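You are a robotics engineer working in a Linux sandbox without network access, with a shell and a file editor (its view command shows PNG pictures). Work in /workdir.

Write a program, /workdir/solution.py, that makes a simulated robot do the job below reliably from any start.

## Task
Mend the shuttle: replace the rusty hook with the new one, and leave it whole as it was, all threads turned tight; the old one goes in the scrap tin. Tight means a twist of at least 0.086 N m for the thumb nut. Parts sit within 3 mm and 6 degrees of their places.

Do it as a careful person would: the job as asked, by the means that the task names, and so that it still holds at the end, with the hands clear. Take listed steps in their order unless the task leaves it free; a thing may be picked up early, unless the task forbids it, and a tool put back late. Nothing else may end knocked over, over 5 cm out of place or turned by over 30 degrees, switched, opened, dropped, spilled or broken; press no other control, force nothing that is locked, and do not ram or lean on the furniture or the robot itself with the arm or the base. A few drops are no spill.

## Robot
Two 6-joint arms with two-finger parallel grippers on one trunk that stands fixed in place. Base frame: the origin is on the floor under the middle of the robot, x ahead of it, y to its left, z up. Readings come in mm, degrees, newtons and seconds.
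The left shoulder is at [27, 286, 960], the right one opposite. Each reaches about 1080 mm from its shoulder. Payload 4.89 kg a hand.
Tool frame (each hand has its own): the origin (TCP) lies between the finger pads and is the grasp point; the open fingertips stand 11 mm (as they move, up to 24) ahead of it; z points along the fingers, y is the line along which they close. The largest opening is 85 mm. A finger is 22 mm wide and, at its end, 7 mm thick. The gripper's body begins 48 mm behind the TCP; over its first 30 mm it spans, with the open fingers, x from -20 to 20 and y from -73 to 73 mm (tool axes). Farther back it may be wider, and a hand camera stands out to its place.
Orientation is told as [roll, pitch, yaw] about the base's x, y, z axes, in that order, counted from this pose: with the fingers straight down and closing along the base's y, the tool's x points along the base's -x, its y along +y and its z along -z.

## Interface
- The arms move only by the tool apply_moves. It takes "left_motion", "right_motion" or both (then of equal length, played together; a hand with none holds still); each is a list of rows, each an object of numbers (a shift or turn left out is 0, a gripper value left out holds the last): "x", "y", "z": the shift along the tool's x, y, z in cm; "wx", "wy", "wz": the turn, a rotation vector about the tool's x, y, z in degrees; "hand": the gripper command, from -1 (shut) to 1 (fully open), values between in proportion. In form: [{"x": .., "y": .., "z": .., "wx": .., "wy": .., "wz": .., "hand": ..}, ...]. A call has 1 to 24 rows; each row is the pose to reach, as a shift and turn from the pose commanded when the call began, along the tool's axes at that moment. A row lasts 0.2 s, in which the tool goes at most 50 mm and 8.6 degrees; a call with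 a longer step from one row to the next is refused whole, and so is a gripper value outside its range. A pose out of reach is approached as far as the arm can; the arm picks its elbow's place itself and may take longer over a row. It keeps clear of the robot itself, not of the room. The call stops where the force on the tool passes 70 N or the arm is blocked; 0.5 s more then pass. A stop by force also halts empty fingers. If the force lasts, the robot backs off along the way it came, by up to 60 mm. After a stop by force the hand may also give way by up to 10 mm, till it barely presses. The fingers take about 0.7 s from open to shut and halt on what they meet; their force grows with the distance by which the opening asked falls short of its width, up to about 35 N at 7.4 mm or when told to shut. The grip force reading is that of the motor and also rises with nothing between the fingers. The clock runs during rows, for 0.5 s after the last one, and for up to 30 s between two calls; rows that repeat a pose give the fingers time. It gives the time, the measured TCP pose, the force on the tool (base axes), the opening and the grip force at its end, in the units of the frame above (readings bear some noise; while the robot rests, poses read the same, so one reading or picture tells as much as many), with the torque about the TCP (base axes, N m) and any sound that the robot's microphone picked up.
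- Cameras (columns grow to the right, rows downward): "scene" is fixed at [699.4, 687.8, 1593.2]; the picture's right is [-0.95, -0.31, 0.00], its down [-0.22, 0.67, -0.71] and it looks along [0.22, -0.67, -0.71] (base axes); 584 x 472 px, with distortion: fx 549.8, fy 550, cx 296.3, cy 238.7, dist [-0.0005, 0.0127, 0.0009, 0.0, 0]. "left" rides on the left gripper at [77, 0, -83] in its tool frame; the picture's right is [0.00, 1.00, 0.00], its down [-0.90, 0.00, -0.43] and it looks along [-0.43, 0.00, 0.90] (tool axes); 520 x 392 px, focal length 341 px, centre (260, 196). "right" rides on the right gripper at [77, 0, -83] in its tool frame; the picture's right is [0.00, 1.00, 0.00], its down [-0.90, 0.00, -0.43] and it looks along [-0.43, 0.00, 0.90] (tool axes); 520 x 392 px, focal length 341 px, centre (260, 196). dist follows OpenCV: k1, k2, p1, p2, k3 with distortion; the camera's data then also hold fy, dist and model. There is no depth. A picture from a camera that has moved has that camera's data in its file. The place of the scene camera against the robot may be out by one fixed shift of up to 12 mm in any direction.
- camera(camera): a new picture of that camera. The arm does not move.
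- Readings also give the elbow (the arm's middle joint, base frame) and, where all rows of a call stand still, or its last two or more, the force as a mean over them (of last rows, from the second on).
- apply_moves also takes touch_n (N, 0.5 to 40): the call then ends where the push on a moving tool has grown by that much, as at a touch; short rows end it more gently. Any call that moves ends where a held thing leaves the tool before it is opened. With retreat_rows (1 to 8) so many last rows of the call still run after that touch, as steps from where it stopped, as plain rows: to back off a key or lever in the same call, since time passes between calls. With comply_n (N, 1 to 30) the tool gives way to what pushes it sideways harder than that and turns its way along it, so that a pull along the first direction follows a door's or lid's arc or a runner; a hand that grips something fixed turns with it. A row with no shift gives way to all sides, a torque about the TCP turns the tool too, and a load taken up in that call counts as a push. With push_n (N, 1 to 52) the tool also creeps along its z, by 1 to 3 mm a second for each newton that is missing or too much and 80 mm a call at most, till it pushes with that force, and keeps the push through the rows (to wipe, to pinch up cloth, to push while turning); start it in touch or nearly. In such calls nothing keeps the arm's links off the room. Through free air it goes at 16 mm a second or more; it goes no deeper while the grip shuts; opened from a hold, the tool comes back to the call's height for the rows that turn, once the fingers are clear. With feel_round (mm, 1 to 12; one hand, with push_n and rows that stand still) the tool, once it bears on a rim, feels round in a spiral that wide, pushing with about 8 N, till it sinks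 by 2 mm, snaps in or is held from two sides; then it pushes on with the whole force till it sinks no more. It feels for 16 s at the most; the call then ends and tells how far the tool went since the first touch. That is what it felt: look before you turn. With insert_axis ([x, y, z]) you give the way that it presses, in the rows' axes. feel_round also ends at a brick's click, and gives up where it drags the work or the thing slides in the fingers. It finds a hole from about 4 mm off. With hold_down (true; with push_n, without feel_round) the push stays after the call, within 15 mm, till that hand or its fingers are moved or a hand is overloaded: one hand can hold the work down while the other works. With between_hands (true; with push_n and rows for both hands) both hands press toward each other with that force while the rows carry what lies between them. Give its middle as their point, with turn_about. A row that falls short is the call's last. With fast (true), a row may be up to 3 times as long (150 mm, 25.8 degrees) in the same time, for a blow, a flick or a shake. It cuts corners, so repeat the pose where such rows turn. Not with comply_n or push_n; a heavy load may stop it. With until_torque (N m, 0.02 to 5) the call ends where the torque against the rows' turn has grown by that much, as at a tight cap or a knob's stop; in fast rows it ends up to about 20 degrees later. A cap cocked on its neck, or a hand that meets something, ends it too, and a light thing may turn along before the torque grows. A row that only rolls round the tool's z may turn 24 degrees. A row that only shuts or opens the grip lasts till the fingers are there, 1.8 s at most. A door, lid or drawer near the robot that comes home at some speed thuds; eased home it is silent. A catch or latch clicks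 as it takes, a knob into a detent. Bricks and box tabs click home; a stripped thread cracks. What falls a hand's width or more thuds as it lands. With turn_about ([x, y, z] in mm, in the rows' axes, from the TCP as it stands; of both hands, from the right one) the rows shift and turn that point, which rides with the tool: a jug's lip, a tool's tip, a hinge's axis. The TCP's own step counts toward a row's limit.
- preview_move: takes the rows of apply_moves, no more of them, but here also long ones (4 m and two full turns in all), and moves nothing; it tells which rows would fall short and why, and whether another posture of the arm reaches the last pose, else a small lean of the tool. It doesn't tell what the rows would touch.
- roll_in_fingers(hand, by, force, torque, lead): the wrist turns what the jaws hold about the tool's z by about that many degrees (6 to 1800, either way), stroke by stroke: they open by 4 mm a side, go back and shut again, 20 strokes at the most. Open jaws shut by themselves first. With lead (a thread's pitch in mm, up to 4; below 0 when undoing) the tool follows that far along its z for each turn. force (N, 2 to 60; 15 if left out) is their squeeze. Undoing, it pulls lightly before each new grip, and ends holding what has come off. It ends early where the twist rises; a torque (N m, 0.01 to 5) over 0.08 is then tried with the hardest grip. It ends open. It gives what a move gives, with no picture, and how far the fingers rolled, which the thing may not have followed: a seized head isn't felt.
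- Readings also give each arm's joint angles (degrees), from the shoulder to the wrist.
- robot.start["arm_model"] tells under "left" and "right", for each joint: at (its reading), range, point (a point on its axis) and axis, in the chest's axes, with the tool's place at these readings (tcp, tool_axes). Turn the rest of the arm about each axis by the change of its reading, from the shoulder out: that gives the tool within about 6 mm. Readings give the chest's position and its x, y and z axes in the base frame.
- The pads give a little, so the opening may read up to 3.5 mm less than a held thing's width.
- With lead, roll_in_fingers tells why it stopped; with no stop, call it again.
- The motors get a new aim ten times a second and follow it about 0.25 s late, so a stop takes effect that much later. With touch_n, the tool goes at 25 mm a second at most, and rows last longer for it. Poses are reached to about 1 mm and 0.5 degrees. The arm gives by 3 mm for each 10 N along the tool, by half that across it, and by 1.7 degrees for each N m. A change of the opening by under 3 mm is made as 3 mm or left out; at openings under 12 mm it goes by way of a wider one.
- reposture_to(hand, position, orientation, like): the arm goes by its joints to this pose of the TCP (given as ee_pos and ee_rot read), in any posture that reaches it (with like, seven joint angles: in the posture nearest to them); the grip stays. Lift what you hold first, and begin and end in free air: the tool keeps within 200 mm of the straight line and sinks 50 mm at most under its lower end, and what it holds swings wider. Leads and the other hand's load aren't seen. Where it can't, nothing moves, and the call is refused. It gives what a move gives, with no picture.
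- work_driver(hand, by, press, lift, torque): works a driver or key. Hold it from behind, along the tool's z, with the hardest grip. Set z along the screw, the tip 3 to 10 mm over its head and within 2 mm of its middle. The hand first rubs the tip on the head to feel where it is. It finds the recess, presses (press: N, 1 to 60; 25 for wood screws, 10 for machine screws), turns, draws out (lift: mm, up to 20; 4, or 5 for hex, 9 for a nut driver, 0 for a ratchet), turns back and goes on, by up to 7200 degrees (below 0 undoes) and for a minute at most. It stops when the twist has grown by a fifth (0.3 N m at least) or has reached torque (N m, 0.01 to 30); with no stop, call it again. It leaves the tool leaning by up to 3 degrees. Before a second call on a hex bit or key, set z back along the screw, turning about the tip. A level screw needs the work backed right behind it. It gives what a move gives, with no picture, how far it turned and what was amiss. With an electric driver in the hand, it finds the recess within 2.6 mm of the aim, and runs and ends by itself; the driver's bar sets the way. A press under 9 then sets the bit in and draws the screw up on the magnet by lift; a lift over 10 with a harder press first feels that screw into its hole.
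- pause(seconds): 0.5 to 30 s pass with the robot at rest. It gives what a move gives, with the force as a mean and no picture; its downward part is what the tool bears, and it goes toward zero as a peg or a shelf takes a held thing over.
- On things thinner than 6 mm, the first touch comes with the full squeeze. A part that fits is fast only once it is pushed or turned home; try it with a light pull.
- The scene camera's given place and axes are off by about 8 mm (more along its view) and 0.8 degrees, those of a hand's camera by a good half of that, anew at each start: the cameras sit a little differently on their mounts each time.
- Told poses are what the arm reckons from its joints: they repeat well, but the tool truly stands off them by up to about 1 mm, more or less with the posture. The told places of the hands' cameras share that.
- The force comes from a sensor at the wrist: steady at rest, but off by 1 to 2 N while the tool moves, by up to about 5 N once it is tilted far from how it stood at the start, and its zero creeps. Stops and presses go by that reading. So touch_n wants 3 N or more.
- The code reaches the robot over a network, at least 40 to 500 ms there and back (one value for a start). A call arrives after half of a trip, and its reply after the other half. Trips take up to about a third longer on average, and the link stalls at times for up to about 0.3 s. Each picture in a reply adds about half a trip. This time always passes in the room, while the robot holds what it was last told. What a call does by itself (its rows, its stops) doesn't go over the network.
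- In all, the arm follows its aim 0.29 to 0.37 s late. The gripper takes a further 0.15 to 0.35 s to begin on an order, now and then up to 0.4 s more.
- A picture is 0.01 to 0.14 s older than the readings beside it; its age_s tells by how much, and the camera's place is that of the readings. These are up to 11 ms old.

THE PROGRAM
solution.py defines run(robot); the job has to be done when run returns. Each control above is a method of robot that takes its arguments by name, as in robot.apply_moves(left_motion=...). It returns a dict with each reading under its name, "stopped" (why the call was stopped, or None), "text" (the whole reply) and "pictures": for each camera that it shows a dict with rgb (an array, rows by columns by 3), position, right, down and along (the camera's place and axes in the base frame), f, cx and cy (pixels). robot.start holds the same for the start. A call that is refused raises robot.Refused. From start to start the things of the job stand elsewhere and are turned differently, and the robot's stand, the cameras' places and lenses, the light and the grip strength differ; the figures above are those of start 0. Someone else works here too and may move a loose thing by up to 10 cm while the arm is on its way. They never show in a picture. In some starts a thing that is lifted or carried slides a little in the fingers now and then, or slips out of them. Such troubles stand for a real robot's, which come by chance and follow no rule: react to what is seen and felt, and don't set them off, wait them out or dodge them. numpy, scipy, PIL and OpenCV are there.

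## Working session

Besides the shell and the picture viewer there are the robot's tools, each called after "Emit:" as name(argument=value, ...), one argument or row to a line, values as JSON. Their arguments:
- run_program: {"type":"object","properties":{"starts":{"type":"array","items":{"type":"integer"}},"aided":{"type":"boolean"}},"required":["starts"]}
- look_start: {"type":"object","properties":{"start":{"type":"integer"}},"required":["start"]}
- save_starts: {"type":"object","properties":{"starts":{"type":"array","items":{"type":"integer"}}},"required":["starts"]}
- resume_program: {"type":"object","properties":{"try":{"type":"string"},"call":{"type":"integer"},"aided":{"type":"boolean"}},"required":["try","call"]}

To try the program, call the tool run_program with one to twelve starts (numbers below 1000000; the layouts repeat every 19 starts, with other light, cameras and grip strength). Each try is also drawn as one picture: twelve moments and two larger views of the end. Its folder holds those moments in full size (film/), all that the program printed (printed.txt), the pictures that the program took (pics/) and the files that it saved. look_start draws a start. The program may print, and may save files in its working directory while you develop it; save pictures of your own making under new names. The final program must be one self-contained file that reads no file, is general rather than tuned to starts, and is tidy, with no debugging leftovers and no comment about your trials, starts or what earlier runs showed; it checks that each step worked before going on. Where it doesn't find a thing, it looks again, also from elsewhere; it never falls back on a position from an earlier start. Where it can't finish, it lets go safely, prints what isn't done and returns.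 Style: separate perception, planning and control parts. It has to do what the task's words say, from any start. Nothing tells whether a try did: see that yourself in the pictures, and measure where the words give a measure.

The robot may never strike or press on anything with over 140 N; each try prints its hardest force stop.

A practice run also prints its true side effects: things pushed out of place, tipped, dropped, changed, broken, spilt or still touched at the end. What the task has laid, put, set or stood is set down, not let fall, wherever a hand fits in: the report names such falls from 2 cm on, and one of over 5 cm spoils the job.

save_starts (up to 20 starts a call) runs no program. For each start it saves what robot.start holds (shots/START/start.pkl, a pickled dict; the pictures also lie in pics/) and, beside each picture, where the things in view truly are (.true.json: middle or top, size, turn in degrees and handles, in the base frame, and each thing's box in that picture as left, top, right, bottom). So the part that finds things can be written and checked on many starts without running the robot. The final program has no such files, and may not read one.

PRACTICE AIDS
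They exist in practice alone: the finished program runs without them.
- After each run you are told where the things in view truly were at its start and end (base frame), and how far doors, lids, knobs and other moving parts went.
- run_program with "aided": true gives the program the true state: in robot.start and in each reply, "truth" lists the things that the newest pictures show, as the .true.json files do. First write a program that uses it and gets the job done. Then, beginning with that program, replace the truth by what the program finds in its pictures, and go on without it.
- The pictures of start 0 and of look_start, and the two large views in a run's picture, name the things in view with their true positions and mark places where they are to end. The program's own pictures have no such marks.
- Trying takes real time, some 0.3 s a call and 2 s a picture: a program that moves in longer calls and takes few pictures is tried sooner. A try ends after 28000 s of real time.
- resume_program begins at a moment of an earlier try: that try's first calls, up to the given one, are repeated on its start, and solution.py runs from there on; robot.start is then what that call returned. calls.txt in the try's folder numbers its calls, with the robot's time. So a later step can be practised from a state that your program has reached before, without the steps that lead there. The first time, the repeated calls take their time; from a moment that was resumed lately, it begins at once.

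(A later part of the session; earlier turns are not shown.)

```bash
cd /workdir && cat src/d_bench.py src/e_planning.py
```

```text
FAINT = 0.36            # the score from which a sighting is taken for want of a better one,
SEEN = 0.42             # from which a thing counts as seen where it is expected,
CLEAR = 0.52            # from which it is looked for nowhere else,
SURE = 0.62             # and from which no better fit is sought
TABLE_GUESS = 740.0     # a bench's usual height, where the search for the true one begins
FIXED = 0.01            # the spread of what a fit may not change


@dataclass(eq=False)
class Part:
    """A loose thing and what is known of it."""

    name: str
    kind: Kind
    seat: Pose = None       # its place in the machine's frame
    proud: float = 0.0      # how far over its seat it rests till it is fastened
    fastening: str = None   # "thread" or "snap"
    berth: float = 0.0      # its place along the row in which the parts are laid out
    pose: Pose = None       # in the base frame; None while it is held or lost
    last: Pose = None       # where it was last known to be
    seated: bool = False


class Bench:
    """What the pictures have shown of the table and the things on it."""

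    def __init__(self):
        self.machine = Pose()
        self.worker = None      # the arm that works on the shuttle
        self.tall = []          # prisms round tall things
        self.unfit = []         # places where a part couldn't be set down
        self.cover = Part("cover", cover_kind(), Pose((0, 0, 110)), 1, "snap", -210)
        self.case = Part("bobbin case", case_kind(), Pose((0, 0, 116.5)), 2, "snap", 170)
        self.bobbin = Part("bobbin", bobbin_kind(), Pose((0, 0, 115)), berth=125)
        self.nuts = [Part(f"{name} thumb nut", nut_kind(), Pose((0, y, 113)), 5, "thread", berth)
                     for name, y, berth in (("inner", -38, 85), ("outer", 38, 45))]
        self.ring = Part("race ring", ring_kind(), Pose((0, 0, 103)), berth=-90)
        self.old_hook = Part("rusty hook", hook_kind("rust"), Pose((0, 0, 101.5)), berth=-5)
        self.new_hook = Part("new hook", hook_kind("steel"), Pose((0, 0, 101.5)), berth=-5)
        self.tin = Part("scrap tin", tin_kind())
        self.keepers = [self.cover, self.case, self.bobbin, *self.nuts, self.ring]
        self.parts = [*self.keepers, self.old_hook, self.new_hook, self.tin]

    @property
    def level(self):
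        return self.machine.p[2]

    def things(self, without=None):
        """(shape, pose) of everything whose place is known."""
        loose = [(part.kind.shape, part.pose) for part in self.parts if part.pose and part is not without]
        return [(MACHINE, self.machine), (RACE, self.machine), *loose]

    def terrain(self, without=None):
        solids = [envelope(pose(solid.corners)) for shape, pose in self.things(without) for solid in shape.solids]
        return Terrain(self.level, solids + self.tall)

    def shuttle(self):
        """The race with the parts that sit in it, in the machine's frame."""
        back = self.machine.inverse()
        return Group([(RACE, Pose())] + [(part.kind.shape, back * part.pose) for part in self.parts if part.seated])

    def move_machine(self, pose):
        for part in self.parts:
            if part.seated:
                part.pose = part.last = pose * self.machine.inverse() * part.pose
        self.machine = pose

    def place(self, part, pose):
        """Note where a part is.  A drum on its side is taken to have its y axis up."""
        if pose and part.kind.drum and 45 < pose.tilt < 135:
            pose = pose * Pose(R=turn(z=np.degrees(np.arctan2(-pose.R[2, 0], pose.R[2, 1]))))
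        part.pose, part.last, part.seated = pose, pose or part.last, False
        if pose and part.seat:
            off = (self.machine * part.seat).inverse() * pose
            part.seated = bool(np.hypot(*off.p[:2]) < 3 and -2 < off.p[2] < part.proud + 2.5 and off.tilt < 6)


def find_machine(view):
    """The machine's rough pose from a picture taken high over the table, or None."""
    middle, spread = view.on_level(view.centre[None], TABLE_GUESS)[0], (10, 10, 5, FIXED, FIXED, 3)
    shifts, by_colour, sightings = grid(span(400, 8), span(450, 8), (0,)), [], []
    for yaw in np.arange(-88, 272, 8):
        pose = Pose(middle, turn(z=yaw))
        fit = sample(view.like("blue"), view.project(pose(MACHINE.spots["blue"][:, 0]) + shifts[:, None])).sum(1)
        by_colour.append((fit.max(), pose.shifted(shifts[np.argmax(fit)])))
    for half in (by_colour[:23], by_colour[23:]):       # its blue plate looks the same either way round
        best = [pose for _, pose in sorted(half, key=lambda entry: -entry[0])[:3]]
        pose = best_fit(view, MACHINE, [pose.turned(yaw) for pose in best for yaw in span(4, 1)], [], 40, spread).pose
        sight = pose((0, -100, 110)) - view.camera.p
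        heights = [pose.shifted(sight * z / sight[2]) for z in span(40, 8)]
        sightings.append(best_fit(view, MACHINE, heights, [], 12, spread))
    sighting = max(sightings, key=lambda s: s.evidence)
    return sighting.pose if sighting.score > 0.3 else None


def track_machine(views, bench, height_spread=FIXED):
    """The machine's pose from close pictures of the shuttle, or None."""
    shuttle, spread = bench.shuttle(), (4, 4, height_spread, FIXED, FIXED, 2)
    loose = [(part.kind.shape, part.pose) for part in bench.parts if part.pose and not part.seated]
    for reach, twist in ((9, 2), (30, 8)):
        guesses = [bench.machine.turned(yaw) for yaw in span(twist, 1)]
        pose = best_fit(views[0], shuttle, guesses, [(MACHINE, bench.machine), *loose], reach, spread).pose
        others = [(MACHINE, pose), *loose]
        pose = refine([(view, shuttle, others) for view in views], pose, spread)
        if rate(views, shuttle, pose, others).edges > 0.35:
            return pose
    return None


def find_tall_things(views, bench):
    """Prisms round the placards, which hide the table's wood from every side."""
    xs, ys = np.arange(300, 1400, 4), np.arange(-700, 800, 4)
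    cells = grid(xs, ys, (bench.level,))
    wood, paper = np.zeros((2, len(cells)))
    for view in views:
        shown = view.shows(cells, [(MACHINE, bench.machine)])
        for seen, material in ((wood, "wood"), (paper, "paper")):
            seen[shown] = np.maximum(seen[shown], sample(view.like(material), view.project(cells[shown])))
    mask = ((paper > 0.5) & (wood < 0.5)).reshape(len(xs), len(ys)).astype(np.uint8)
    mask = cv2.morphologyEx(mask, cv2.MORPH_CLOSE, np.ones((3, 3)))
    mask = cv2.morphologyEx(mask, cv2.MORPH_OPEN, np.ones((5, 5)))
    count, labels = cv2.connectedComponents(mask)
    blobs = [cells[labels.ravel() == label] for label in range(1, count)]
    return [envelope(blob + 270 * UP) for blob in blobs if len(blob) > 250]


def shows_yaw(kind, pose):
    return bool(kind.symmetry) or 10 < pose.tilt < 170


def level_spread(kind, pose):
    return 4, 4, FIXED, FIXED, FIXED, 6 if shows_yaw(kind, pose) else FIXED


def sight_in_seat(views, bench, part):
    """How well the pictures show the part in its seat, fastened or not."""
    shape, others, turning = part.kind.shape, bench.things(part), part.kind.symmetry
    seat = Pose(bench.machine(part.seat.p), turn(z=part.last.yaw))
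    shifts = grid(span(0.6, 0.3), span(0.6, 0.3), np.arange(0, part.proud + 0.1, 0.5))
    guesses = [seat.turned(yaw) for yaw in span(turning / 2, 3)]
    rough = max((rate(views, shape, pose, others, shifts, soft=True) for pose in guesses), key=lambda s: s.score)
    spread = (0.1, 0.1, 0.1, FIXED, FIXED, 3 if turning else FIXED)
    sighting = rate(views, shape, refine([(view, shape, others) for view in views], rough.pose, spread), others)
    return replace(sighting, shown=2 * sighting.shown)      # a seat hides much of what sits in it


def confirm(view, bench, part, reach=8.0):
    """The part's exact pose if it is about where it was thought to be, else None."""
    if part.seated:
        sighting = sight_in_seat([view], bench, part)
    else:
        kind, pose = part.kind, part.pose
        guesses = [pose.turned(yaw) for yaw in sorted(span(12 * shows_yaw(kind, pose), 3), key=abs)]
        sighting = best_fit(view, kind.shape, guesses, bench.things(part), reach, level_spread(kind, pose))
    return sighting.pose if sighting.score > SEEN else None


def resting_poses(kind, place, yaw):
    """For each face on which a part can lie at that place, its poses at all yaws round that one."""
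    for R in {face.R.tobytes(): face.R for face in kind.faces}.values():
        pose = Pose(place + UP * kind.under(R), R)
        turns = span(kind.symmetry / 2, 6) if abs(R[2, 2]) > 0.5 else span(90 if kind.reversible else 180, 10)
        yield [pose.turned(yaw + more) for more in sorted(turns, key=abs)]


def support_under(view, pixel, kind, terrain):
    """The place on which a part stands if its middle shows at that pixel."""
    heights = np.arange(terrain.level + 135, terrain.level - 1, -1.0)
    middles = np.vstack([view.on_level(pixel[None], z + kind.height / 2) for z in heights])
    ground = terrain.height(middles)
    first = np.argmax(ground >= heights - 1)
    return np.r_[middles[first, :2], ground[first]]


def can_rest(terrain, kind, pose):
    """Whether a part could lie like that: neither sunk into something nor afloat."""
    body = np.vstack([kind.shape.corners, 0.5 * kind.shape.corners])
    return terrain.overlap(pose(body), -3.0) < 5.5 and terrain.overlap(pose(kind.points), 3.0) > -4


def leads(view, bench, part):
    """Where one picture may show a part: its best level fits to the patches of its colour, best first."""
    kind, terrain, others = part.kind, bench.terrain(part), bench.things(part)
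    size = kind.width / view.mm_per_pixel(view.on_level(view.centre[None], bench.level)[0])
    sightings = []
    for pixel in view.patches(kind.shape.spots, size, 6):
        for guesses in resting_poses(kind, support_under(view, pixel, kind, terrain), part.last.yaw):
            spread = level_spread(kind, guesses[0])
            sightings.append(best_fit(view, kind.shape, guesses, others, 0.3 * kind.width + 6, spread))
    taken = [other.pose.p for other in bench.parts if other.pose and other not in (part, bench.tin)]
    sightings = [s for s in sightings if s.score > 0.1 and all(np.linalg.norm(s.pose.p - p) > 7 for p in taken)]
    return sorted(sightings, key=lambda s: -s.score)


def tilted_fits(views, shape, pose, others, reach):
    """The best rough sightings among all tilts of a pose and shifts within reach."""
    tilts = grid(span(60, 15), span(60, 15), (0,))
    turns = Rotation.from_rotvec(tilts[np.linalg.norm(tilts, axis=1) < 62], degrees=True).as_matrix()
    shifts = grid(*[span(reach, reach / 5)] * 3)
    sightings = [rate(views, shape, Pose(pose.p, R @ pose.R), others, shifts, soft=True) for R in turns]
    return sorted(sightings, key=lambda s: -s.score)[:3]


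def locate(views, found, bench, part):
    """The best sighting of a part, however it lies, in close pictures from different sides.
    Found holds each picture's leads: they give a line of sight, and the others the distance."""
    kind, shape, others, terrain = part.kind, part.kind.shape, bench.things(part), bench.terrain(part)
    sights = [(view, shape, others) for view in views]

    def polished(sightings, free):
        for rough in sightings:
            spread = (3, 3, 3, 8, 8, 8 if kind.symmetry else FIXED) if free else level_spread(kind, rough.pose)
            pose = refine(sights, rough.pose, spread, rough.pose.R if free else np.eye(3), (6, 4, 2.5, 1.5, 1.5))
            if can_rest(terrain, kind, pose):
                yield rate(views, shape, pose, others)

    starts = [rate(views, shape, lead.pose, others, span(40, 0.7)[:, None] * unit(lead.pose.p - view.camera.p), True)
              for view, sightings in zip(views, found) for lead in sightings[:5]]
    starts = distinct(sorted(starts, key=lambda s: -s.score))
    askew = list(polished(starts[:6], True))
    level = list(polished([lead for sightings in found for lead in sightings[:4]], False))
    seated = [sight_in_seat(views, bench, part)] if part.seat else []
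    if max((s.score for s in askew + level + seated), default=0) < SURE:
        for start in starts[:4]:
            askew += polished(tilted_fits(views, shape, start.pose, others, 0.2 * kind.width + 3), True)
    favoured = [(odds * s.score, s) for odds, some in ((1.2, seated), (1.1, level), (1.0, askew)) for s in some]
    return max(favoured, key=lambda entry: entry[0], default=(0, None))[1]


def distinct(sightings):
    """The sightings without those that repeat an earlier one."""
    kept = []
    for sighting in sightings:
        if all(sighting.pose.gap(s.pose)[0] > 6 or sighting.pose.R[:, 2] @ s.pose.R[:, 2] < 0.9 for s in kept):
            kept.append(sighting)
    return kept


def measure_hold(view, bench, part, hold):
    """Where a part sits between the fingers, in the tool frame; None if it isn't seen.

    One picture can't tell how far along its line of sight a small part is, so a
    small offset is taken to lie across that line and a large one to be a slide down."""
    shape, others, tool = part.kind.shape, bench.things(part), view.tool
    across = unit(np.cross(hold.p - CAMERA_MOUNT.p, (0, -1, 0)))
    slides = np.arange(2, part.kind.faces[0].depth, 0.5)
    shifts = np.vstack([np.arange(-2.4, 1.3, 0.3)[:, None] * across @ tool.R.T, -slides[:, None] * UP])
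    guesses = [tool * hold * Pose(R=turn(z=yaw)) for yaw in (span(24, 2) if part.kind.symmetry else (0,))]
    rough = max((rate([view], shape, guess, others, shifts, soft=True) for guess in guesses), key=lambda s: s.score)
    spread = (0.15, 0.5, 0.15, FIXED, FIXED, 4 if part.kind.symmetry else FIXED)
    pose = refine([(view, shape, others)], rough.pose, spread, tool.R)
    return tool.inverse() * pose if rate([view], shape, pose, others).score > SEEN else None

# =============================================================================
# Planning
# =============================================================================
DOWN = np.diag([-1.0, 1.0, -1.0])   # the tool's axes with the fingers straight down
SIDES = {"right": -1, "left": 1}
FULL_STRETCH = 808.0                # from an arm's second joint to its wrist
WORK_YAW = 90.0                     # against the machine: a finger on either side of its free arm
ROW = -153.0                        # the parts are laid out along this x of the machine's frame
OVERHEAD = 175.0                    # the tool's height over the table at which it clears the machine
LEANS = (0, -8, 8, -15, 15, -22, 22, -30, 30, -38, 38, -46, 46, -54, 54)
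GRIP_STYLES = [(lean, 0) for lean in LEANS] + list(itertools.product((0, -15, 15), (-6, 6)))  # with an offset
STEEPEST = 58.0                     # the fingers' greatest slant


# ---- the arms ---------------------------------------------------------------
def stance(p, yaw, lean=0.0):
    """A tool pose; a lean below 0 points the fingers away from the hand's camera."""
    return Pose(p, turn(y=lean, z=yaw) @ DOWN)
< truncated lines 272-298 >
... heading])
    return Posture(np.linalg.norm(joints[2] - shoulder), heading,
                   np.array([roll, pitch, heading + wrap(yaw - heading)]), joints)


def wrist_overlap(terrain, postures):
    """How far the wrist has to rise for its housings to be over everything."""
    return terrain.overlap(np.vstack([posture.joints for posture in postures]), 55.0) + 65


def accessible(terrain, side, tool):
    """Whether the arm can come down to the pose from over the machine."""
    low, high = posture(side, tool), posture(side, tool.shifted(UP * max(terrain.level + OVERHEAD - tool.p[2], 0)))
    return low.feasible and high.feasible and wrist_overlap(terrain, [low]) < 0


def within_reach(side, tool):
    """The pose, with the fingers pointed outward as far as it takes to reach high over it."""
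    outward = turn(z=posture(side, tool).heading)
    leaned = (Pose(tool.p, outward @ turn(y=-lean) @ outward.T @ tool.R) for lean in range(0, 21, 4))
    return next((pose for pose in leaned if posture(side, pose.shifted(UP * OVERHEAD)).feasible), tool)


def between(side, start, goal, mm, degrees):
    """Poses on the straight way to the goal, in steps of at most that size."""
    first, last = posture(side, start).angles, posture(side, goal).angles
    count = int(np.ceil(max(np.linalg.norm(goal.p - start.p) / mm, np.abs(last - first).sum() / degrees, 1)))
    return [Pose(start.p + share * (goal.p - start.p), turn(*first + share * (last - first)) @ DOWN)
            for share in np.arange(1, count + 1) / count]


@functools.lru_cache
def hand_points(opening):
    """Points on the hand, in the tool frame."""
    fingers = [solid.surface(step) for solid, step in zip(finger_shape(opening).solids, (5, 8, 12) * 2)]
    return np.vstack(fingers + [solid.surface(16) for solid in HAND_BODY])


def blocked_by(terrain, tool, width, opening, margin):
    """How far the hand has to rise to open and shut on a part without meeting anything."""
    return max(terrain.overlap(tool(hand_points(opening)), margin),
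               terrain.overlap(tool(hand_points(width)), 1.0)) + 0.7


# ---- grasps -----------------------------------------------------------------
@dataclass
class Grasp:
    part: Part
    side: str
    tool: Pose      # where the part is taken
    hold: Pose      # the part in the tool frame
    width: float
    opening: float
    target: object = None   # where it can be brought from there: in_row, in_tin or in_seat

    @property
    def points(self):
        """Points on the hand and its load, in the tool frame."""
        return np.vstack([hand_points(self.width), self.hold(self.part.kind.points)])


def edge_down(point, lean, width):
    """The pose of a leaning tool whose fingertips' lowest edge lies at the point."""
    slope = np.radians(lean)
    tip = stance(point + 11 * np.array([-np.sign(lean) * np.cos(slope), 0, abs(np.sin(slope))]), 0, lean)
    return tip * Pose((0, 0, -fingertip(width)))


def tool_on(kind, face, yaw, lean, offset):
    """The tool's pose in a part's frame that sets the pads' lower ends round its side."""
    slope, half = np.radians(abs(lean)) + 1e-6, face.depth / 2
    behind = (min(half / np.tan(slope), 22 / np.cos(slope) - half * np.tan(slope)) - half * np.tan(slope)) / 2
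    lowest = np.array([offset + behind * np.sign(lean), 0, kind.under(face.R) - face.depth])
    return Pose(R=face.R.T @ turn(z=yaw)) * edge_down(lowest, lean, face.width)


def grasp_options(bench, part, side_now):
    """(cost, grasp) for all ways to set the fingers round a part, whatever stands beside it."""
    kind = part.kind
    sides, styles = ([bench.worker], [(0, 0)]) if part.seated else (SIDES, GRIP_STYLES)
    for pose, face in itertools.product(kind.alike(part.pose), kind.faces):
        if Pose(R=pose.R @ face.R.T).tilt > 50:
            continue
        for yaw, (lean, offset) in itertools.product(face.flats, styles):
            tool = pose * tool_on(kind, face, yaw, lean, offset)
            hold, slant = tool.inverse() * pose, 180 - tool.tilt
            attitude = slant < STEEPEST and next(attitudes(kind, hold, face.width), None)
            if not attitude:
                continue
            astray = abs(wrap(tool.yaw - bench.machine.yaw - WORK_YAW + 5))
            cost = max(slant, abs(lean)) / 3 + abs(offset) + astray / 20 + attitude.cost
            for side, gap in itertools.product(sides, (13, 7)):
                yield (cost + 3 * (side != bench.worker) + 2 * (side != side_now) + 6 * (gap < 10),
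                       Grasp(part, side, tool, hold, face.width, face.width + gap))


def plan_grasp(bench, part, target, side_now):
    """The best way to take a part so that it can be brought to the target or,
    failing that, into the row; None if there is none."""
    terrain, best, least = bench.terrain(part), None, np.inf
    for cost, grasp in sorted(grasp_options(bench, part, side_now), key=lambda option: option[0]):
        if cost >= least:
            break
        if not accessible(terrain, grasp.side, grasp.tool):
            continue
        rise = max(blocked_by(terrain, grasp.tool, grasp.width, grasp.opening, 2.5), 0)
        if rise > 0.55 * part.kind.faces[0].depth:
            continue
        tool = grasp.tool.shifted(UP * rise)
        grasp = replace(grasp, tool=tool, hold=tool.inverse() * grasp.tool * grasp.hold)
        cost += 3 * rise + 8 * (blocked_by(terrain, tool, grasp.width, grasp.opening, 8.0) > 0.5)
        for detour, goal in ((0, target), (30, in_row)):
            landing = cost + detour < least and goal(bench, grasp)
            if landing and cost + detour + landing.cost < least and plan_carry(bench, grasp, tool, landing.tool):
                best, least = replace(grasp, target=goal), cost + detour + landing.cost
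    return best


def plan_drag(bench, part):
    """(side, start, end) for shut fingers that drag a part by its top into the open, or None."""
    terrain, points = bench.terrain(part), part.pose(part.kind.points)
    top, points = np.r_[part.pose.p[:2], points[:, 2].max()], points + UP

    def worth(shift):
        room = max((room for room in range(0, 70, 10) if terrain.overlap(points + shift, room) < 2), default=0)
        return room - 0.2 * np.linalg.norm(shift)

    shifts = [shift for length in (20, 40, 70, 100) for shift in around(length, 16)
              if bench.machine.inverse()(top + shift)[0] > ROW - 30 and worth(shift) > worth(0 * shift)
              and all(terrain.overlap(points + share * shift, -2.0) < 6 for share in np.linspace(0.1, 1, 10))]
    if points[:, 2].min() > bench.level + 10:
        return None
    for shift, lean, yaw, side in itertools.product(sorted(shifts, key=worth, reverse=True)[:8], LEANS[:11],
                                                    (90, 0, -90, 180, 45, 135, -45, -135), SIDES):
        start = Pose(top, turn(z=bench.machine.yaw + yaw)) * edge_down(np.zeros(3), lean, 0)
        path = [start.shifted(share * shift) for share in np.linspace(0, 1, 5)]
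        if (all(accessible(terrain, side, tool) for tool in (start, path[-1]))
                and all(terrain.overlap(tool(hand_points(0)), 3.0) < -2 for tool in path)):
            return side, start, path[-1]
    return None


# ---- landings ---------------------------------------------------------------
@dataclass
class Landing:
    tool: Pose      # where the part is let go
    pose: Pose      # how it lies then
    cost: float = 0.0

    def moved(self, pose):
        return Landing(pose * self.tool, pose * self.pose, self.cost)


def attitudes(kind, hold, width):
    """The ways to leave a held part on a level place at the origin, best first.  It may be let go
    a little tipped, to settle by itself.  One that can't be stood upright is laid on its side."""
    hand = hand_points(width)
    for rank, face in enumerate(kind.faces):
        for tip in sorted(span(face.basin, 10), key=abs):
            for held in kind.alike(hold):
                R = face.R @ held.R.T @ turn(y=tip)
                if R[2, 2] > -np.cos(np.radians(STEEPEST)):
                    continue
                under = kind.under(R @ held.R)
                drop = max(0.5 - under - ((hand - held.p) @ R[2]).min(), 0)
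                if drop < 5:
                    tool = Pose(UP * (under + drop) - R @ held.p, R)
                    yield Landing(tool, Pose(UP * kind.under(face.R), face.R), 100 * rank + abs(tip) / 2 + 3 * drop)


def first_landing(bench, grasp, places, room):
    """The landing at the first of the places that will do, or None."""
    kind, terrain, machine = grasp.part.kind, bench.terrain(grasp.part), bench.machine
    for attitude in attitudes(kind, grasp.hold, grasp.width):
        squared = kind.symmetry or attitude.pose.tilt > 1
        start = machine.yaw if squared else machine.yaw - attitude.tool.yaw
        turned = [attitude.moved(Pose(R=turn(z=start + yaw))) for yaw in span(180, 15)[1:]]
        turned.sort(key=lambda landing: abs(wrap(landing.tool.yaw - machine.yaw - WORK_YAW)))
        square = [landing for landing in turned if abs(wrap(landing.pose.yaw - machine.yaw, 180)) < 1]
        for landings in (square, turned) if squared else (turned,):
            for place, landing in itertools.product(places, landings):
                landing = landing.moved(Pose(place))
                if (accessible(terrain, grasp.side, landing.tool)
                        and terrain.overlap(landing.pose(kind.points), room) < 0.5
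                        and blocked_by(terrain, landing.tool, grasp.width, grasp.width + 13, 6.0) < 3):
                    return landing
    return None


def in_row(bench, grasp):
    """The landing at a free place beside the machine, near the part's own berth."""
    places = grid((ROW, ROW - 35), np.arange(-340, 200, 10), (0,))
    places = places[np.argsort(np.abs(places - (ROW, grasp.part.berth, 0)) @ (6, 1, 0))]
    places = [place for place in bench.machine(places) if all(np.linalg.norm(place - p) > 45 for p in bench.unfit)]
    return first_landing(bench, grasp, places, 14.0)


def in_tin(bench, grasp):
    places = grid(span(10, 10), span(20, 10), (TIN_FLOOR - bench.tin.kind.height / 2,))
    places = places[np.argsort(np.hypot(places[:, 0], places[:, 1]))]
    return first_landing(bench, grasp, bench.tin.pose(places), 5.0)


def in_seat(bench, grasp):
    """The landing that rests a held part on its seat, if the hold allows it."""
    part = grasp.part
    pose = (bench.machine * part.seat).shifted(UP * part.proud)
    astray = wrap((pose * grasp.hold.inverse()).yaw - bench.machine.yaw - WORK_YAW)
    if part.kind.symmetry:
        pose, astray = pose.turned(wrap(astray, 180) - astray), wrap(astray, 180)
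    else:
        pose, astray = pose.turned(-astray), 0
    tool = pose * grasp.hold.inverse()
    square = tool.tilt > 176 and abs(astray) < 40 and abs(grasp.hold.p[0]) < 3
    return Landing(tool, pose) if square and grasp.side == bench.worker and posture(grasp.side, tool).feasible else None


# ---- routes -----------------------------------------------------------------
def ways(bench, side, start, goal):
    """Ways from start to goal, as tool poses at the table's height: the straight one, and those
    by way of the row or the free arm's end.  These do their turning away from both ends."""
    back = bench.machine.inverse()
    gates = [(ROW, np.clip(back(pose.p)[1], -330, 115), 0) for pose in (start, goal)] + [(ROW, 115, 0), (0, 115, 0)]
    start, goal = (pose.shifted(UP * (bench.level - pose.p[2])) for pose in (start, goal))
    firsts, seconds = ([within_reach(side, Pose(gate, end.R)) for gate in bench.machine(gates)] for end in (start, goal))
    yield [start, goal]
    for first, second in itertools.product(firsts, seconds):
        yield [start] + [b for a, b in ((start, first), (first, second)) if np.greater(a.gap(b), (15, 25)).any()
                         and np.greater(b.gap(goal), (15, 25)).any()] + [goal]


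def route_along(terrain, side, way, points, clearance, floor):
    """Tool poses along a way that carry the points over everything, and no
    lower over the table than the floor; None if the arm can't reach them."""
    route = []
    for a, b in zip(way, way[1:]):
        poses = [a, *between(side, a, b, 14, 8)]
        swept = np.vstack([pose(points) for pose in poses])
        height = max(terrain.overlap(swept, 9.0) + clearance, terrain.level + floor - swept[:, 2].min(),
                     wrist_overlap(terrain, [posture(side, pose) for pose in poses]))
        if height > OVERHEAD + 60 or not all(posture(side, pose.shifted(UP * height)).feasible for pose in poses[1:]):
            return None
        route += [a.shifted(UP * height), b.shifted(UP * height)]
    return route


def plan_travel(bench, side, start, goal, points):
    """The route of an empty hand, which keeps high over the table, or None."""
    terrain = bench.terrain()
    routes = (route_along(terrain, side, way, points, 20, 145) for way in sorted(ways(bench, side, start, goal), key=len))
    return next(filter(None, routes), None)


def plan_carry(bench, grasp, start, goal):
    """The route of a loaded hand, or None.  It keeps low, and away from
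    the machine's gaps, out of which nothing can be picked."""
    terrain, back = bench.terrain(grasp.part), bench.machine.inverse()
    clearance = max(10, 0.8 * grasp.part.kind.faces[0].depth)

    def cost(poses):
        path = np.vstack([np.linspace(a.p, b.p, 1 + int(np.hypot(*(a.p - b.p)[:2]) / 3))
                          for a, b in zip(poses, poses[1:])])
        ground = terrain.height(path)
        over = ((back(path)[:, :2] > (-75, -325)) & (back(path)[:, :2] < (215, 62))).all(1)
        fall = np.clip(path[:, 2] - ground - 70, 0, None)
        return 6 * len(poses) + (1 + 3 * over + 20 * (over & (ground < bench.level + 50)) + fall / 15).sum()

    best, least = None, np.inf
    for way in sorted(ways(bench, grasp.side, start, goal), key=cost):
        route = cost(way) < 0.9 * least and route_along(terrain, grasp.side, way, grasp.points, clearance, 28)
        if route and cost(route) < least:
            best, least = route, cost(route)
    return best


def viewpoints(bench, side_now, point, distance):
    """(side, tool pose) from which a hand's camera sees a point from several sides."""
    terrain, things = bench.terrain(), Group(bench.things())
    for yaw in (90, 0, -90, 45, 135, -45):
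        for side, lean in itertools.product(sorted(SIDES, key=lambda s: s != side_now), (0, -15, -30, -45)):
            tool = stance(point, bench.machine.yaw + yaw, lean) * Pose((0, 0, -distance))
            tool = tool.shifted(UP * max(terrain.overlap(tool(hand_points(85)), 12.0) + 15, 0))
            if (tool.p[2] < point[2] + distance + 110 and accessible(terrain, side, tool)
                    and not things.hides(point + around(5, 4, 3), tool(CAMERA_MOUNT.p)).all()):
                yield side, tool
                break
```

```bash
cd /workdir && sed -n 12,50p src/e_planning.py; echo ......; cat src/f_control.py | sed -n 1,290p
```

```text
STEEPEST = 58.0                     # the fingers' greatest slant


# ---- the arms ---------------------------------------------------------------
def stance(p, yaw, lean=0.0):
    """A tool pose; a lean below 0 points the fingers away from the hand's camera."""
    return Pose(p, turn(y=lean, z=yaw) @ DOWN)


@dataclass
class Posture:
    stretch: float          # from the arm's second joint to its wrist
    heading: float          # the way the arm points
    angles: np.ndarray      # the tool's roll, pitch and yaw, with the yaw taken as the wrist gets there
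    joints: np.ndarray      # where the three joints of the wrist are

    @property
    def feasible(self):
        return self.stretch < FULL_STRETCH and abs(self.angles[2] - self.heading) < 155


def posture(side, tool):
    """How an arm stands for a tool pose."""
    sign, fingers = SIDES[side], tool.R[:, 2]
    shoulder, wrist = np.array([60, 420 * sign, 960]), tool.p - 242 * fingers
    x, y, _ = wrist - shoulder
    heading = np.arctan2(y, x) + sign * np.arcsin(min(134 / np.hypot(x, y), 1))
    ahead = np.array([np.cos(heading), np.sin(heading), 0])
    inward = sign * np.array([ahead[1], -ahead[0], 0])
    link = unit((fingers @ ahead) * UP - fingers[2] * ahead)
    joints = wrist - np.cumsum([0 * link, 100 * link, 134 * inward], 0)
    R = tool.R @ DOWN
    roll, pitch, yaw, heading = np.degrees([np.arctan2(R[2, 1], R[2, 2]), -np.arcsin(R[2, 0]),
                                            np.arctan2(R[1, 0], R[0, 0]), heading])
    return Posture(np.linalg.norm(joints[2] - shoulder), heading,
                   np.array([roll, pitch, heading + wrap(yaw - heading)]), joints)


def wrist_overlap(terrain, postures):
......
# =============================================================================
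# Control
# =============================================================================
BRISK, STEADY, GENTLE, FEELING = 200.0, 100.0, 25.0, 10.0   # speeds in mm a second
HOVER = 35.0                # how far over a grasp the hand stops to look
TIGHT = 0.086               # N m
RUN_DOWN = 1400.0           # the least turn that brings a nut down its stud
REST = {side: stance((500, 380 * sign, 1090), 0) for side, sign in SIDES.items()}
LOOKOUTS = [("left", stance((620, 250, 1080), 0)), ("left", stance((700, 150, 1080), 0, -15)),
            ("right", stance((600, -120, 1080), 0)), ("right", stance((640, -300, 1080), 0)),
            ("right", stance((700, 0, 1080), 0, -15)), ("left", stance((560, 400, 1080), 0))]


class Mishap(Exception):
    """A step went wrong, but can be tried again."""


class Failure(Exception):
    """The job can't be finished."""


class Link:
    """The robot, its last readings and what it has heard."""

    def __init__(self, robot):
        self.robot, self.reply, self.heard = robot, robot.start, ""

    def call(self, control, **arguments):
        """Use a control; gives why it stopped early, or an empty text."""
        self.reply = getattr(self.robot, control)(**arguments)
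        self.heard += "".join(line for line in self.reply["text"].splitlines() if line.startswith("heard"))
        return self.reply["stopped"] or ""


class Arm:
    """One arm with its gripper and camera."""

    def __init__(self, link, side):
        self.link, self.side, self.mount = link, side, CAMERA_MOUNT

    def reading(self, name):
        return self.link.reply[f"{self.side}_{name}"]

    @property
    def tool(self):
        return Pose(self.reading("ee_pos"), turn(*self.reading("ee_rot")) @ DOWN)

    @property
    def width(self):
        return self.reading("width")

    def play(self, rows, **options):
        return self.link.call("apply_moves", **{f"{self.side}_motion": rows}, **options)

    def move(self, goal, speed, **options):
        """Go straight to a tool pose; gives why the arm stopped early, if it did."""
        while True:
            back, rows = self.tool.inverse(), []
            poses = between(self.side, self.tool, goal, 0.2 * speed, np.clip(0.05 * speed, 2, 8))
            for pose in poses[:22]:
                step = back * pose
                values = np.r_[step.p / 10, Rotation.from_matrix(step.R).as_rotvec(degrees=True)]
                rows.append(dict(zip(("x", "y", "z", "wx", "wy", "wz"), values.tolist())))
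            stopped = self.play(rows + rows[-1:], **options)
            if stopped or np.greater(self.tool.gap(pose), (8, 5)).any():
                return stopped or "it fell short"
            if len(poses) <= 22:
                return ""

    def rise(self, height, speed=STEADY / 2, **options):
        """Go straight up; tells whether that worked.  After a push the
        arm's aim lies deeper than the tool, so it may take more than one go."""
        goal = self.tool.shifted(UP * height)
        for _ in range(3):
            if self.tool.p[2] > goal.p[2] - 1 or self.move(goal, speed, **options).startswith("stopped"):
                break
        return self.tool.p[2] > goal.p[2] - 3

    def grip(self, opening):
        self.play([{"hand": min(opening / 42.5 - 1, 1.0)}])

    def push(self, force, rows=10, **options):
        return self.play([{}] * rows, push_n=force, **options)

    def roll(self, **options):
        """Roll what the fingers hold till that stops by itself; gives why it did, and how far it went."""
        stopped, angle = "", 0.0
        for _ in range(6):
            stopped = self.link.call("roll_in_fingers", hand=self.side, force=20, **options)
            angle += sum(map(float, re.findall(r"fingers rolled: (-?[\d.]+)", self.link.reply["text"])))
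            if stopped:
                break
        return stopped, angle

    def picture(self):
        return self.link.robot.camera(camera=self.side)["pictures"][self.side]

    def look(self):
        return View(self.picture(), self.tool, self.width, self.mount)

    def calibrate(self):
        pictures = []
        for opening in (20, 50, 85):
            self.grip(opening)
            pictures.append((self.picture(), self.width))
        self.mount = calibrate_mount(pictures)


class Handler:
    """Finds parts and moves them about, with one arm at a time."""

    def __init__(self, robot):
        self.link, self.bench = Link(robot), Bench()
        self.arms = {side: Arm(self.link, side) for side in SIDES}
        self.arm = self.arms["right"]
        self.held = None                    # the grasp of the part in the fingers
        self.shuttle_touched = False        # since it was last looked at

    # ---- the empty hand -----------------------------------------------------
    def travel(self, side, goal, opening):
        """Bring an empty hand over everything to a pose, feeling its way down."""
        if side != self.arm.side:
            self.travel(self.arm.side, REST[self.arm.side], 85)
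            self.arm = self.arms[side]
        arm = self.arm
        offset = arm.tool.p - goal.p
        if np.hypot(*offset[:2]) > 12 or arm.tool.gap(goal)[1] > 25:
            points = np.vstack([hand_points(round(arm.width)), hand_points(opening)])
            stops = [goal] if plan_travel(self.bench, side, arm.tool, goal, points) else [REST[side], goal]
            for stop in stops:
                self.cross_over(stop, points)
        elif offset[2] < 0:
            arm.rise(-offset[2])
        if abs(arm.width - opening) > 2.5:
            arm.grip(opening)
        if np.greater(arm.tool.gap(goal), 1.5).any() and arm.move(goal, GENTLE, touch_n=6):
            arm.rise(10)
            raise Mishap("the hand met something on its way down")

    def cross_over(self, goal, points):
        arm = self.arm
        route = plan_travel(self.bench, arm.side, arm.tool, goal, points)
        if not route:
            raise Mishap("the hand has no way to go")
        arm.rise(route[0].p[2] - arm.tool.p[2], STEADY)
        for pose in route[1:]:
            pose = pose.shifted(UP * max(goal.p[2] - pose.p[2], 0))
            if np.greater(arm.tool.gap(pose), 1.5).any() and arm.move(pose, BRISK).startswith("stopped"):
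                raise Mishap("the hand met something on its way")

    def look_from(self, side, tool, opening=85):
        self.travel(side, tool, opening)
        return self.arm.look()

    # ---- looking ------------------------------------------------------------
    def survey(self):
        """Find the machine, the tall things, the tin and the new hook."""
        bench, views = self.bench, []
        for arm in self.arms.values():
            arm.calibrate()
        for part in (*bench.keepers, bench.old_hook):
            bench.place(part, part.seat)
        pose = None
        for side, tool in LOOKOUTS:
            if side != self.arm.side:
                self.arm.move(REST[self.arm.side], BRISK)
                self.arm = self.arms[side]
            self.arm.move(tool, BRISK)
            views.append(self.arm.look())
            pose = find_machine(views[-1]) if len(views) >= 3 else None
            if pose:
                break
        if not pose:
            raise Failure("the sewing machine isn't to be seen")
        bench.move_machine(pose)
        bench.worker = min(SIDES, key=lambda side: posture(side, self.over_shuttle()).stretch + 60 * SIDES[side])
        bench.tall = find_tall_things(views, bench)
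        self.look_at_shuttle(height_spread=5)
        for part in (bench.tin, bench.new_hook):
            part.last = bench.machine.shifted(bench.machine.R @ (0, 200, 0))
            sightings = [lead for view in views for lead in leads(view, bench, part) if lead.score > SEEN]
            sighting = max(sightings, key=lambda s: s.evidence, default=None)
            if sighting:
                bench.place(part, sighting.pose)
            else:
                self.search(part)

    def over_shuttle(self, yaw=WORK_YAW):
        return stance(self.bench.machine((0, 0, 162)), self.bench.machine.yaw + yaw)

    def look_at_shuttle(self, yaws=(WORK_YAW,), height_spread=FIXED):
        """Measure where the machine stands, for it slides when pushed; gives the pictures."""
        bench = self.bench
        known = bench.machine
        for lookout in (None, *LOOKOUTS[2:5]):
            guess = find_machine(self.look_from(*lookout)) if lookout else known
            if not guess:
                continue
            bench.move_machine(guess.shifted(UP * (bench.level - guess.p[2])))
            views = [self.look_from(bench.worker, self.over_shuttle(yaw), 70) for yaw in yaws]
            pose = track_machine(views, bench, height_spread)
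            bench.move_machine(pose or known)
            if pose:
                self.shuttle_touched = False
                return views
        raise Failure("the shuttle isn't to be seen")

    def inspect(self, part, place):
        """Look at a place from nearby, from two or three sides; gives the best sighting of the part, if any."""
        views, found, sighting = [], [], None
        for viewpoint in itertools.islice(viewpoints(self.bench, self.arm.side, place, 80), 3):
            views.append(self.look_from(*viewpoint))
            found.append(leads(views[-1], self.bench, part))
            sighting = locate(views, found, self.bench, part) if len(views) > 1 else None
            if sighting and sighting.score > SURE:
                break
        return sighting

    def likely_places(self, part):
        """Where a part was last, and then what seems to be it when looked for from farther off."""
        bench = self.bench
        last = np.r_[part.last.p[:2], bench.terrain().height(part.last.p[None], 12.0) + part.kind.height / 2]
        yield last
        tried = []
        for viewpoint in itertools.chain(itertools.islice(viewpoints(bench, self.arm.side, last, 240), 3), LOOKOUTS):
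            for lead in leads(self.look_from(*viewpoint), bench, part)[:2]:
                if lead.score > 0.25 and all(np.linalg.norm(lead.pose.p - place) > 25 for place in tried):
                    tried.append(lead.pose.p)
                    yield lead.pose.p

    def search(self, part):
        """Find a part, wherever and however it lies."""
        self.bench.place(part, None)
        sightings = []
        for place in self.likely_places(part):
            sightings += filter(None, [self.inspect(part, place)])
            if sightings and sightings[-1].score > CLEAR:
                break
        best = max(sightings, key=lambda s: s.score, default=None)
        if not best or best.score < FAINT:
            raise Failure(f"the {part.name} isn't to be seen")
        self.bench.place(part, best.pose)

    # ---- taking -------------------------------------------------------------
    def approach(self, part, target):
        """Come over a part, as it lies now, ready to take it; gives the grasp."""
        bench = self.bench
        for _ in range(6):
            searched = [thing for thing in bench.parts if not thing.pose]
            for thing in searched:
                self.search(thing)
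            if self.shuttle_touched and (target is in_seat or not part.seated):
                self.look_at_shuttle()
            grasp, planned = plan_grasp(bench, part, target, self.arm.side), part.pose
            if not grasp:
                self.drag_clear(part)
                continue
            view = self.look_from(grasp.side, grasp.tool.shifted(UP * HOVER), grasp.opening)
            if part.seated:
                machine = track_machine([view], bench)
                if machine:
                    bench.move_machine(machine)
                else:
                    view, = self.look_at_shuttle()
            bench.place(part, confirm(view, bench, part) or (part.pose if part in searched else None))
            if part.pose and np.less(part.pose.gap(planned), (4, 13)).all():
                grasp.tool = part.pose * planned.inverse() * grasp.tool
                self.travel(grasp.side, grasp.tool.shifted(UP * HOVER), grasp.opening)
                return grasp
        raise Mishap("it doesn't stay where it was seen")

    def drag_clear(self, part):
        """Drag a part that is hemmed in over the table, with shut fingers on its top."""
        drag = plan_drag(self.bench, part)
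        if not drag:
            raise Failure(f"no hand can get at the {part.name}")
        side, start, end = drag
        self.travel(side, start.shifted(UP * 12), 0)
        self.arm.move(start.shifted(-8 * UP), FEELING, touch_n=3)
        self.arm.move(self.arm.tool.shifted(end.p - start.p - UP), GENTLE, touch_n=15)
        self.arm.rise(HOVER)
        self.bench.place(part, part.pose.shifted(end.p - start.p))
        self.bench.place(part, None)

    def take(self, grasp):
        arm, part = self.arm, grasp.part
        self.shuttle_touched |= part.seated
        arm.move(grasp.tool, 0.8 * GENTLE, touch_n=5)
        if arm.tool.gap(grasp.tool)[0] > 3:
            self.bench.place(part, None)
```

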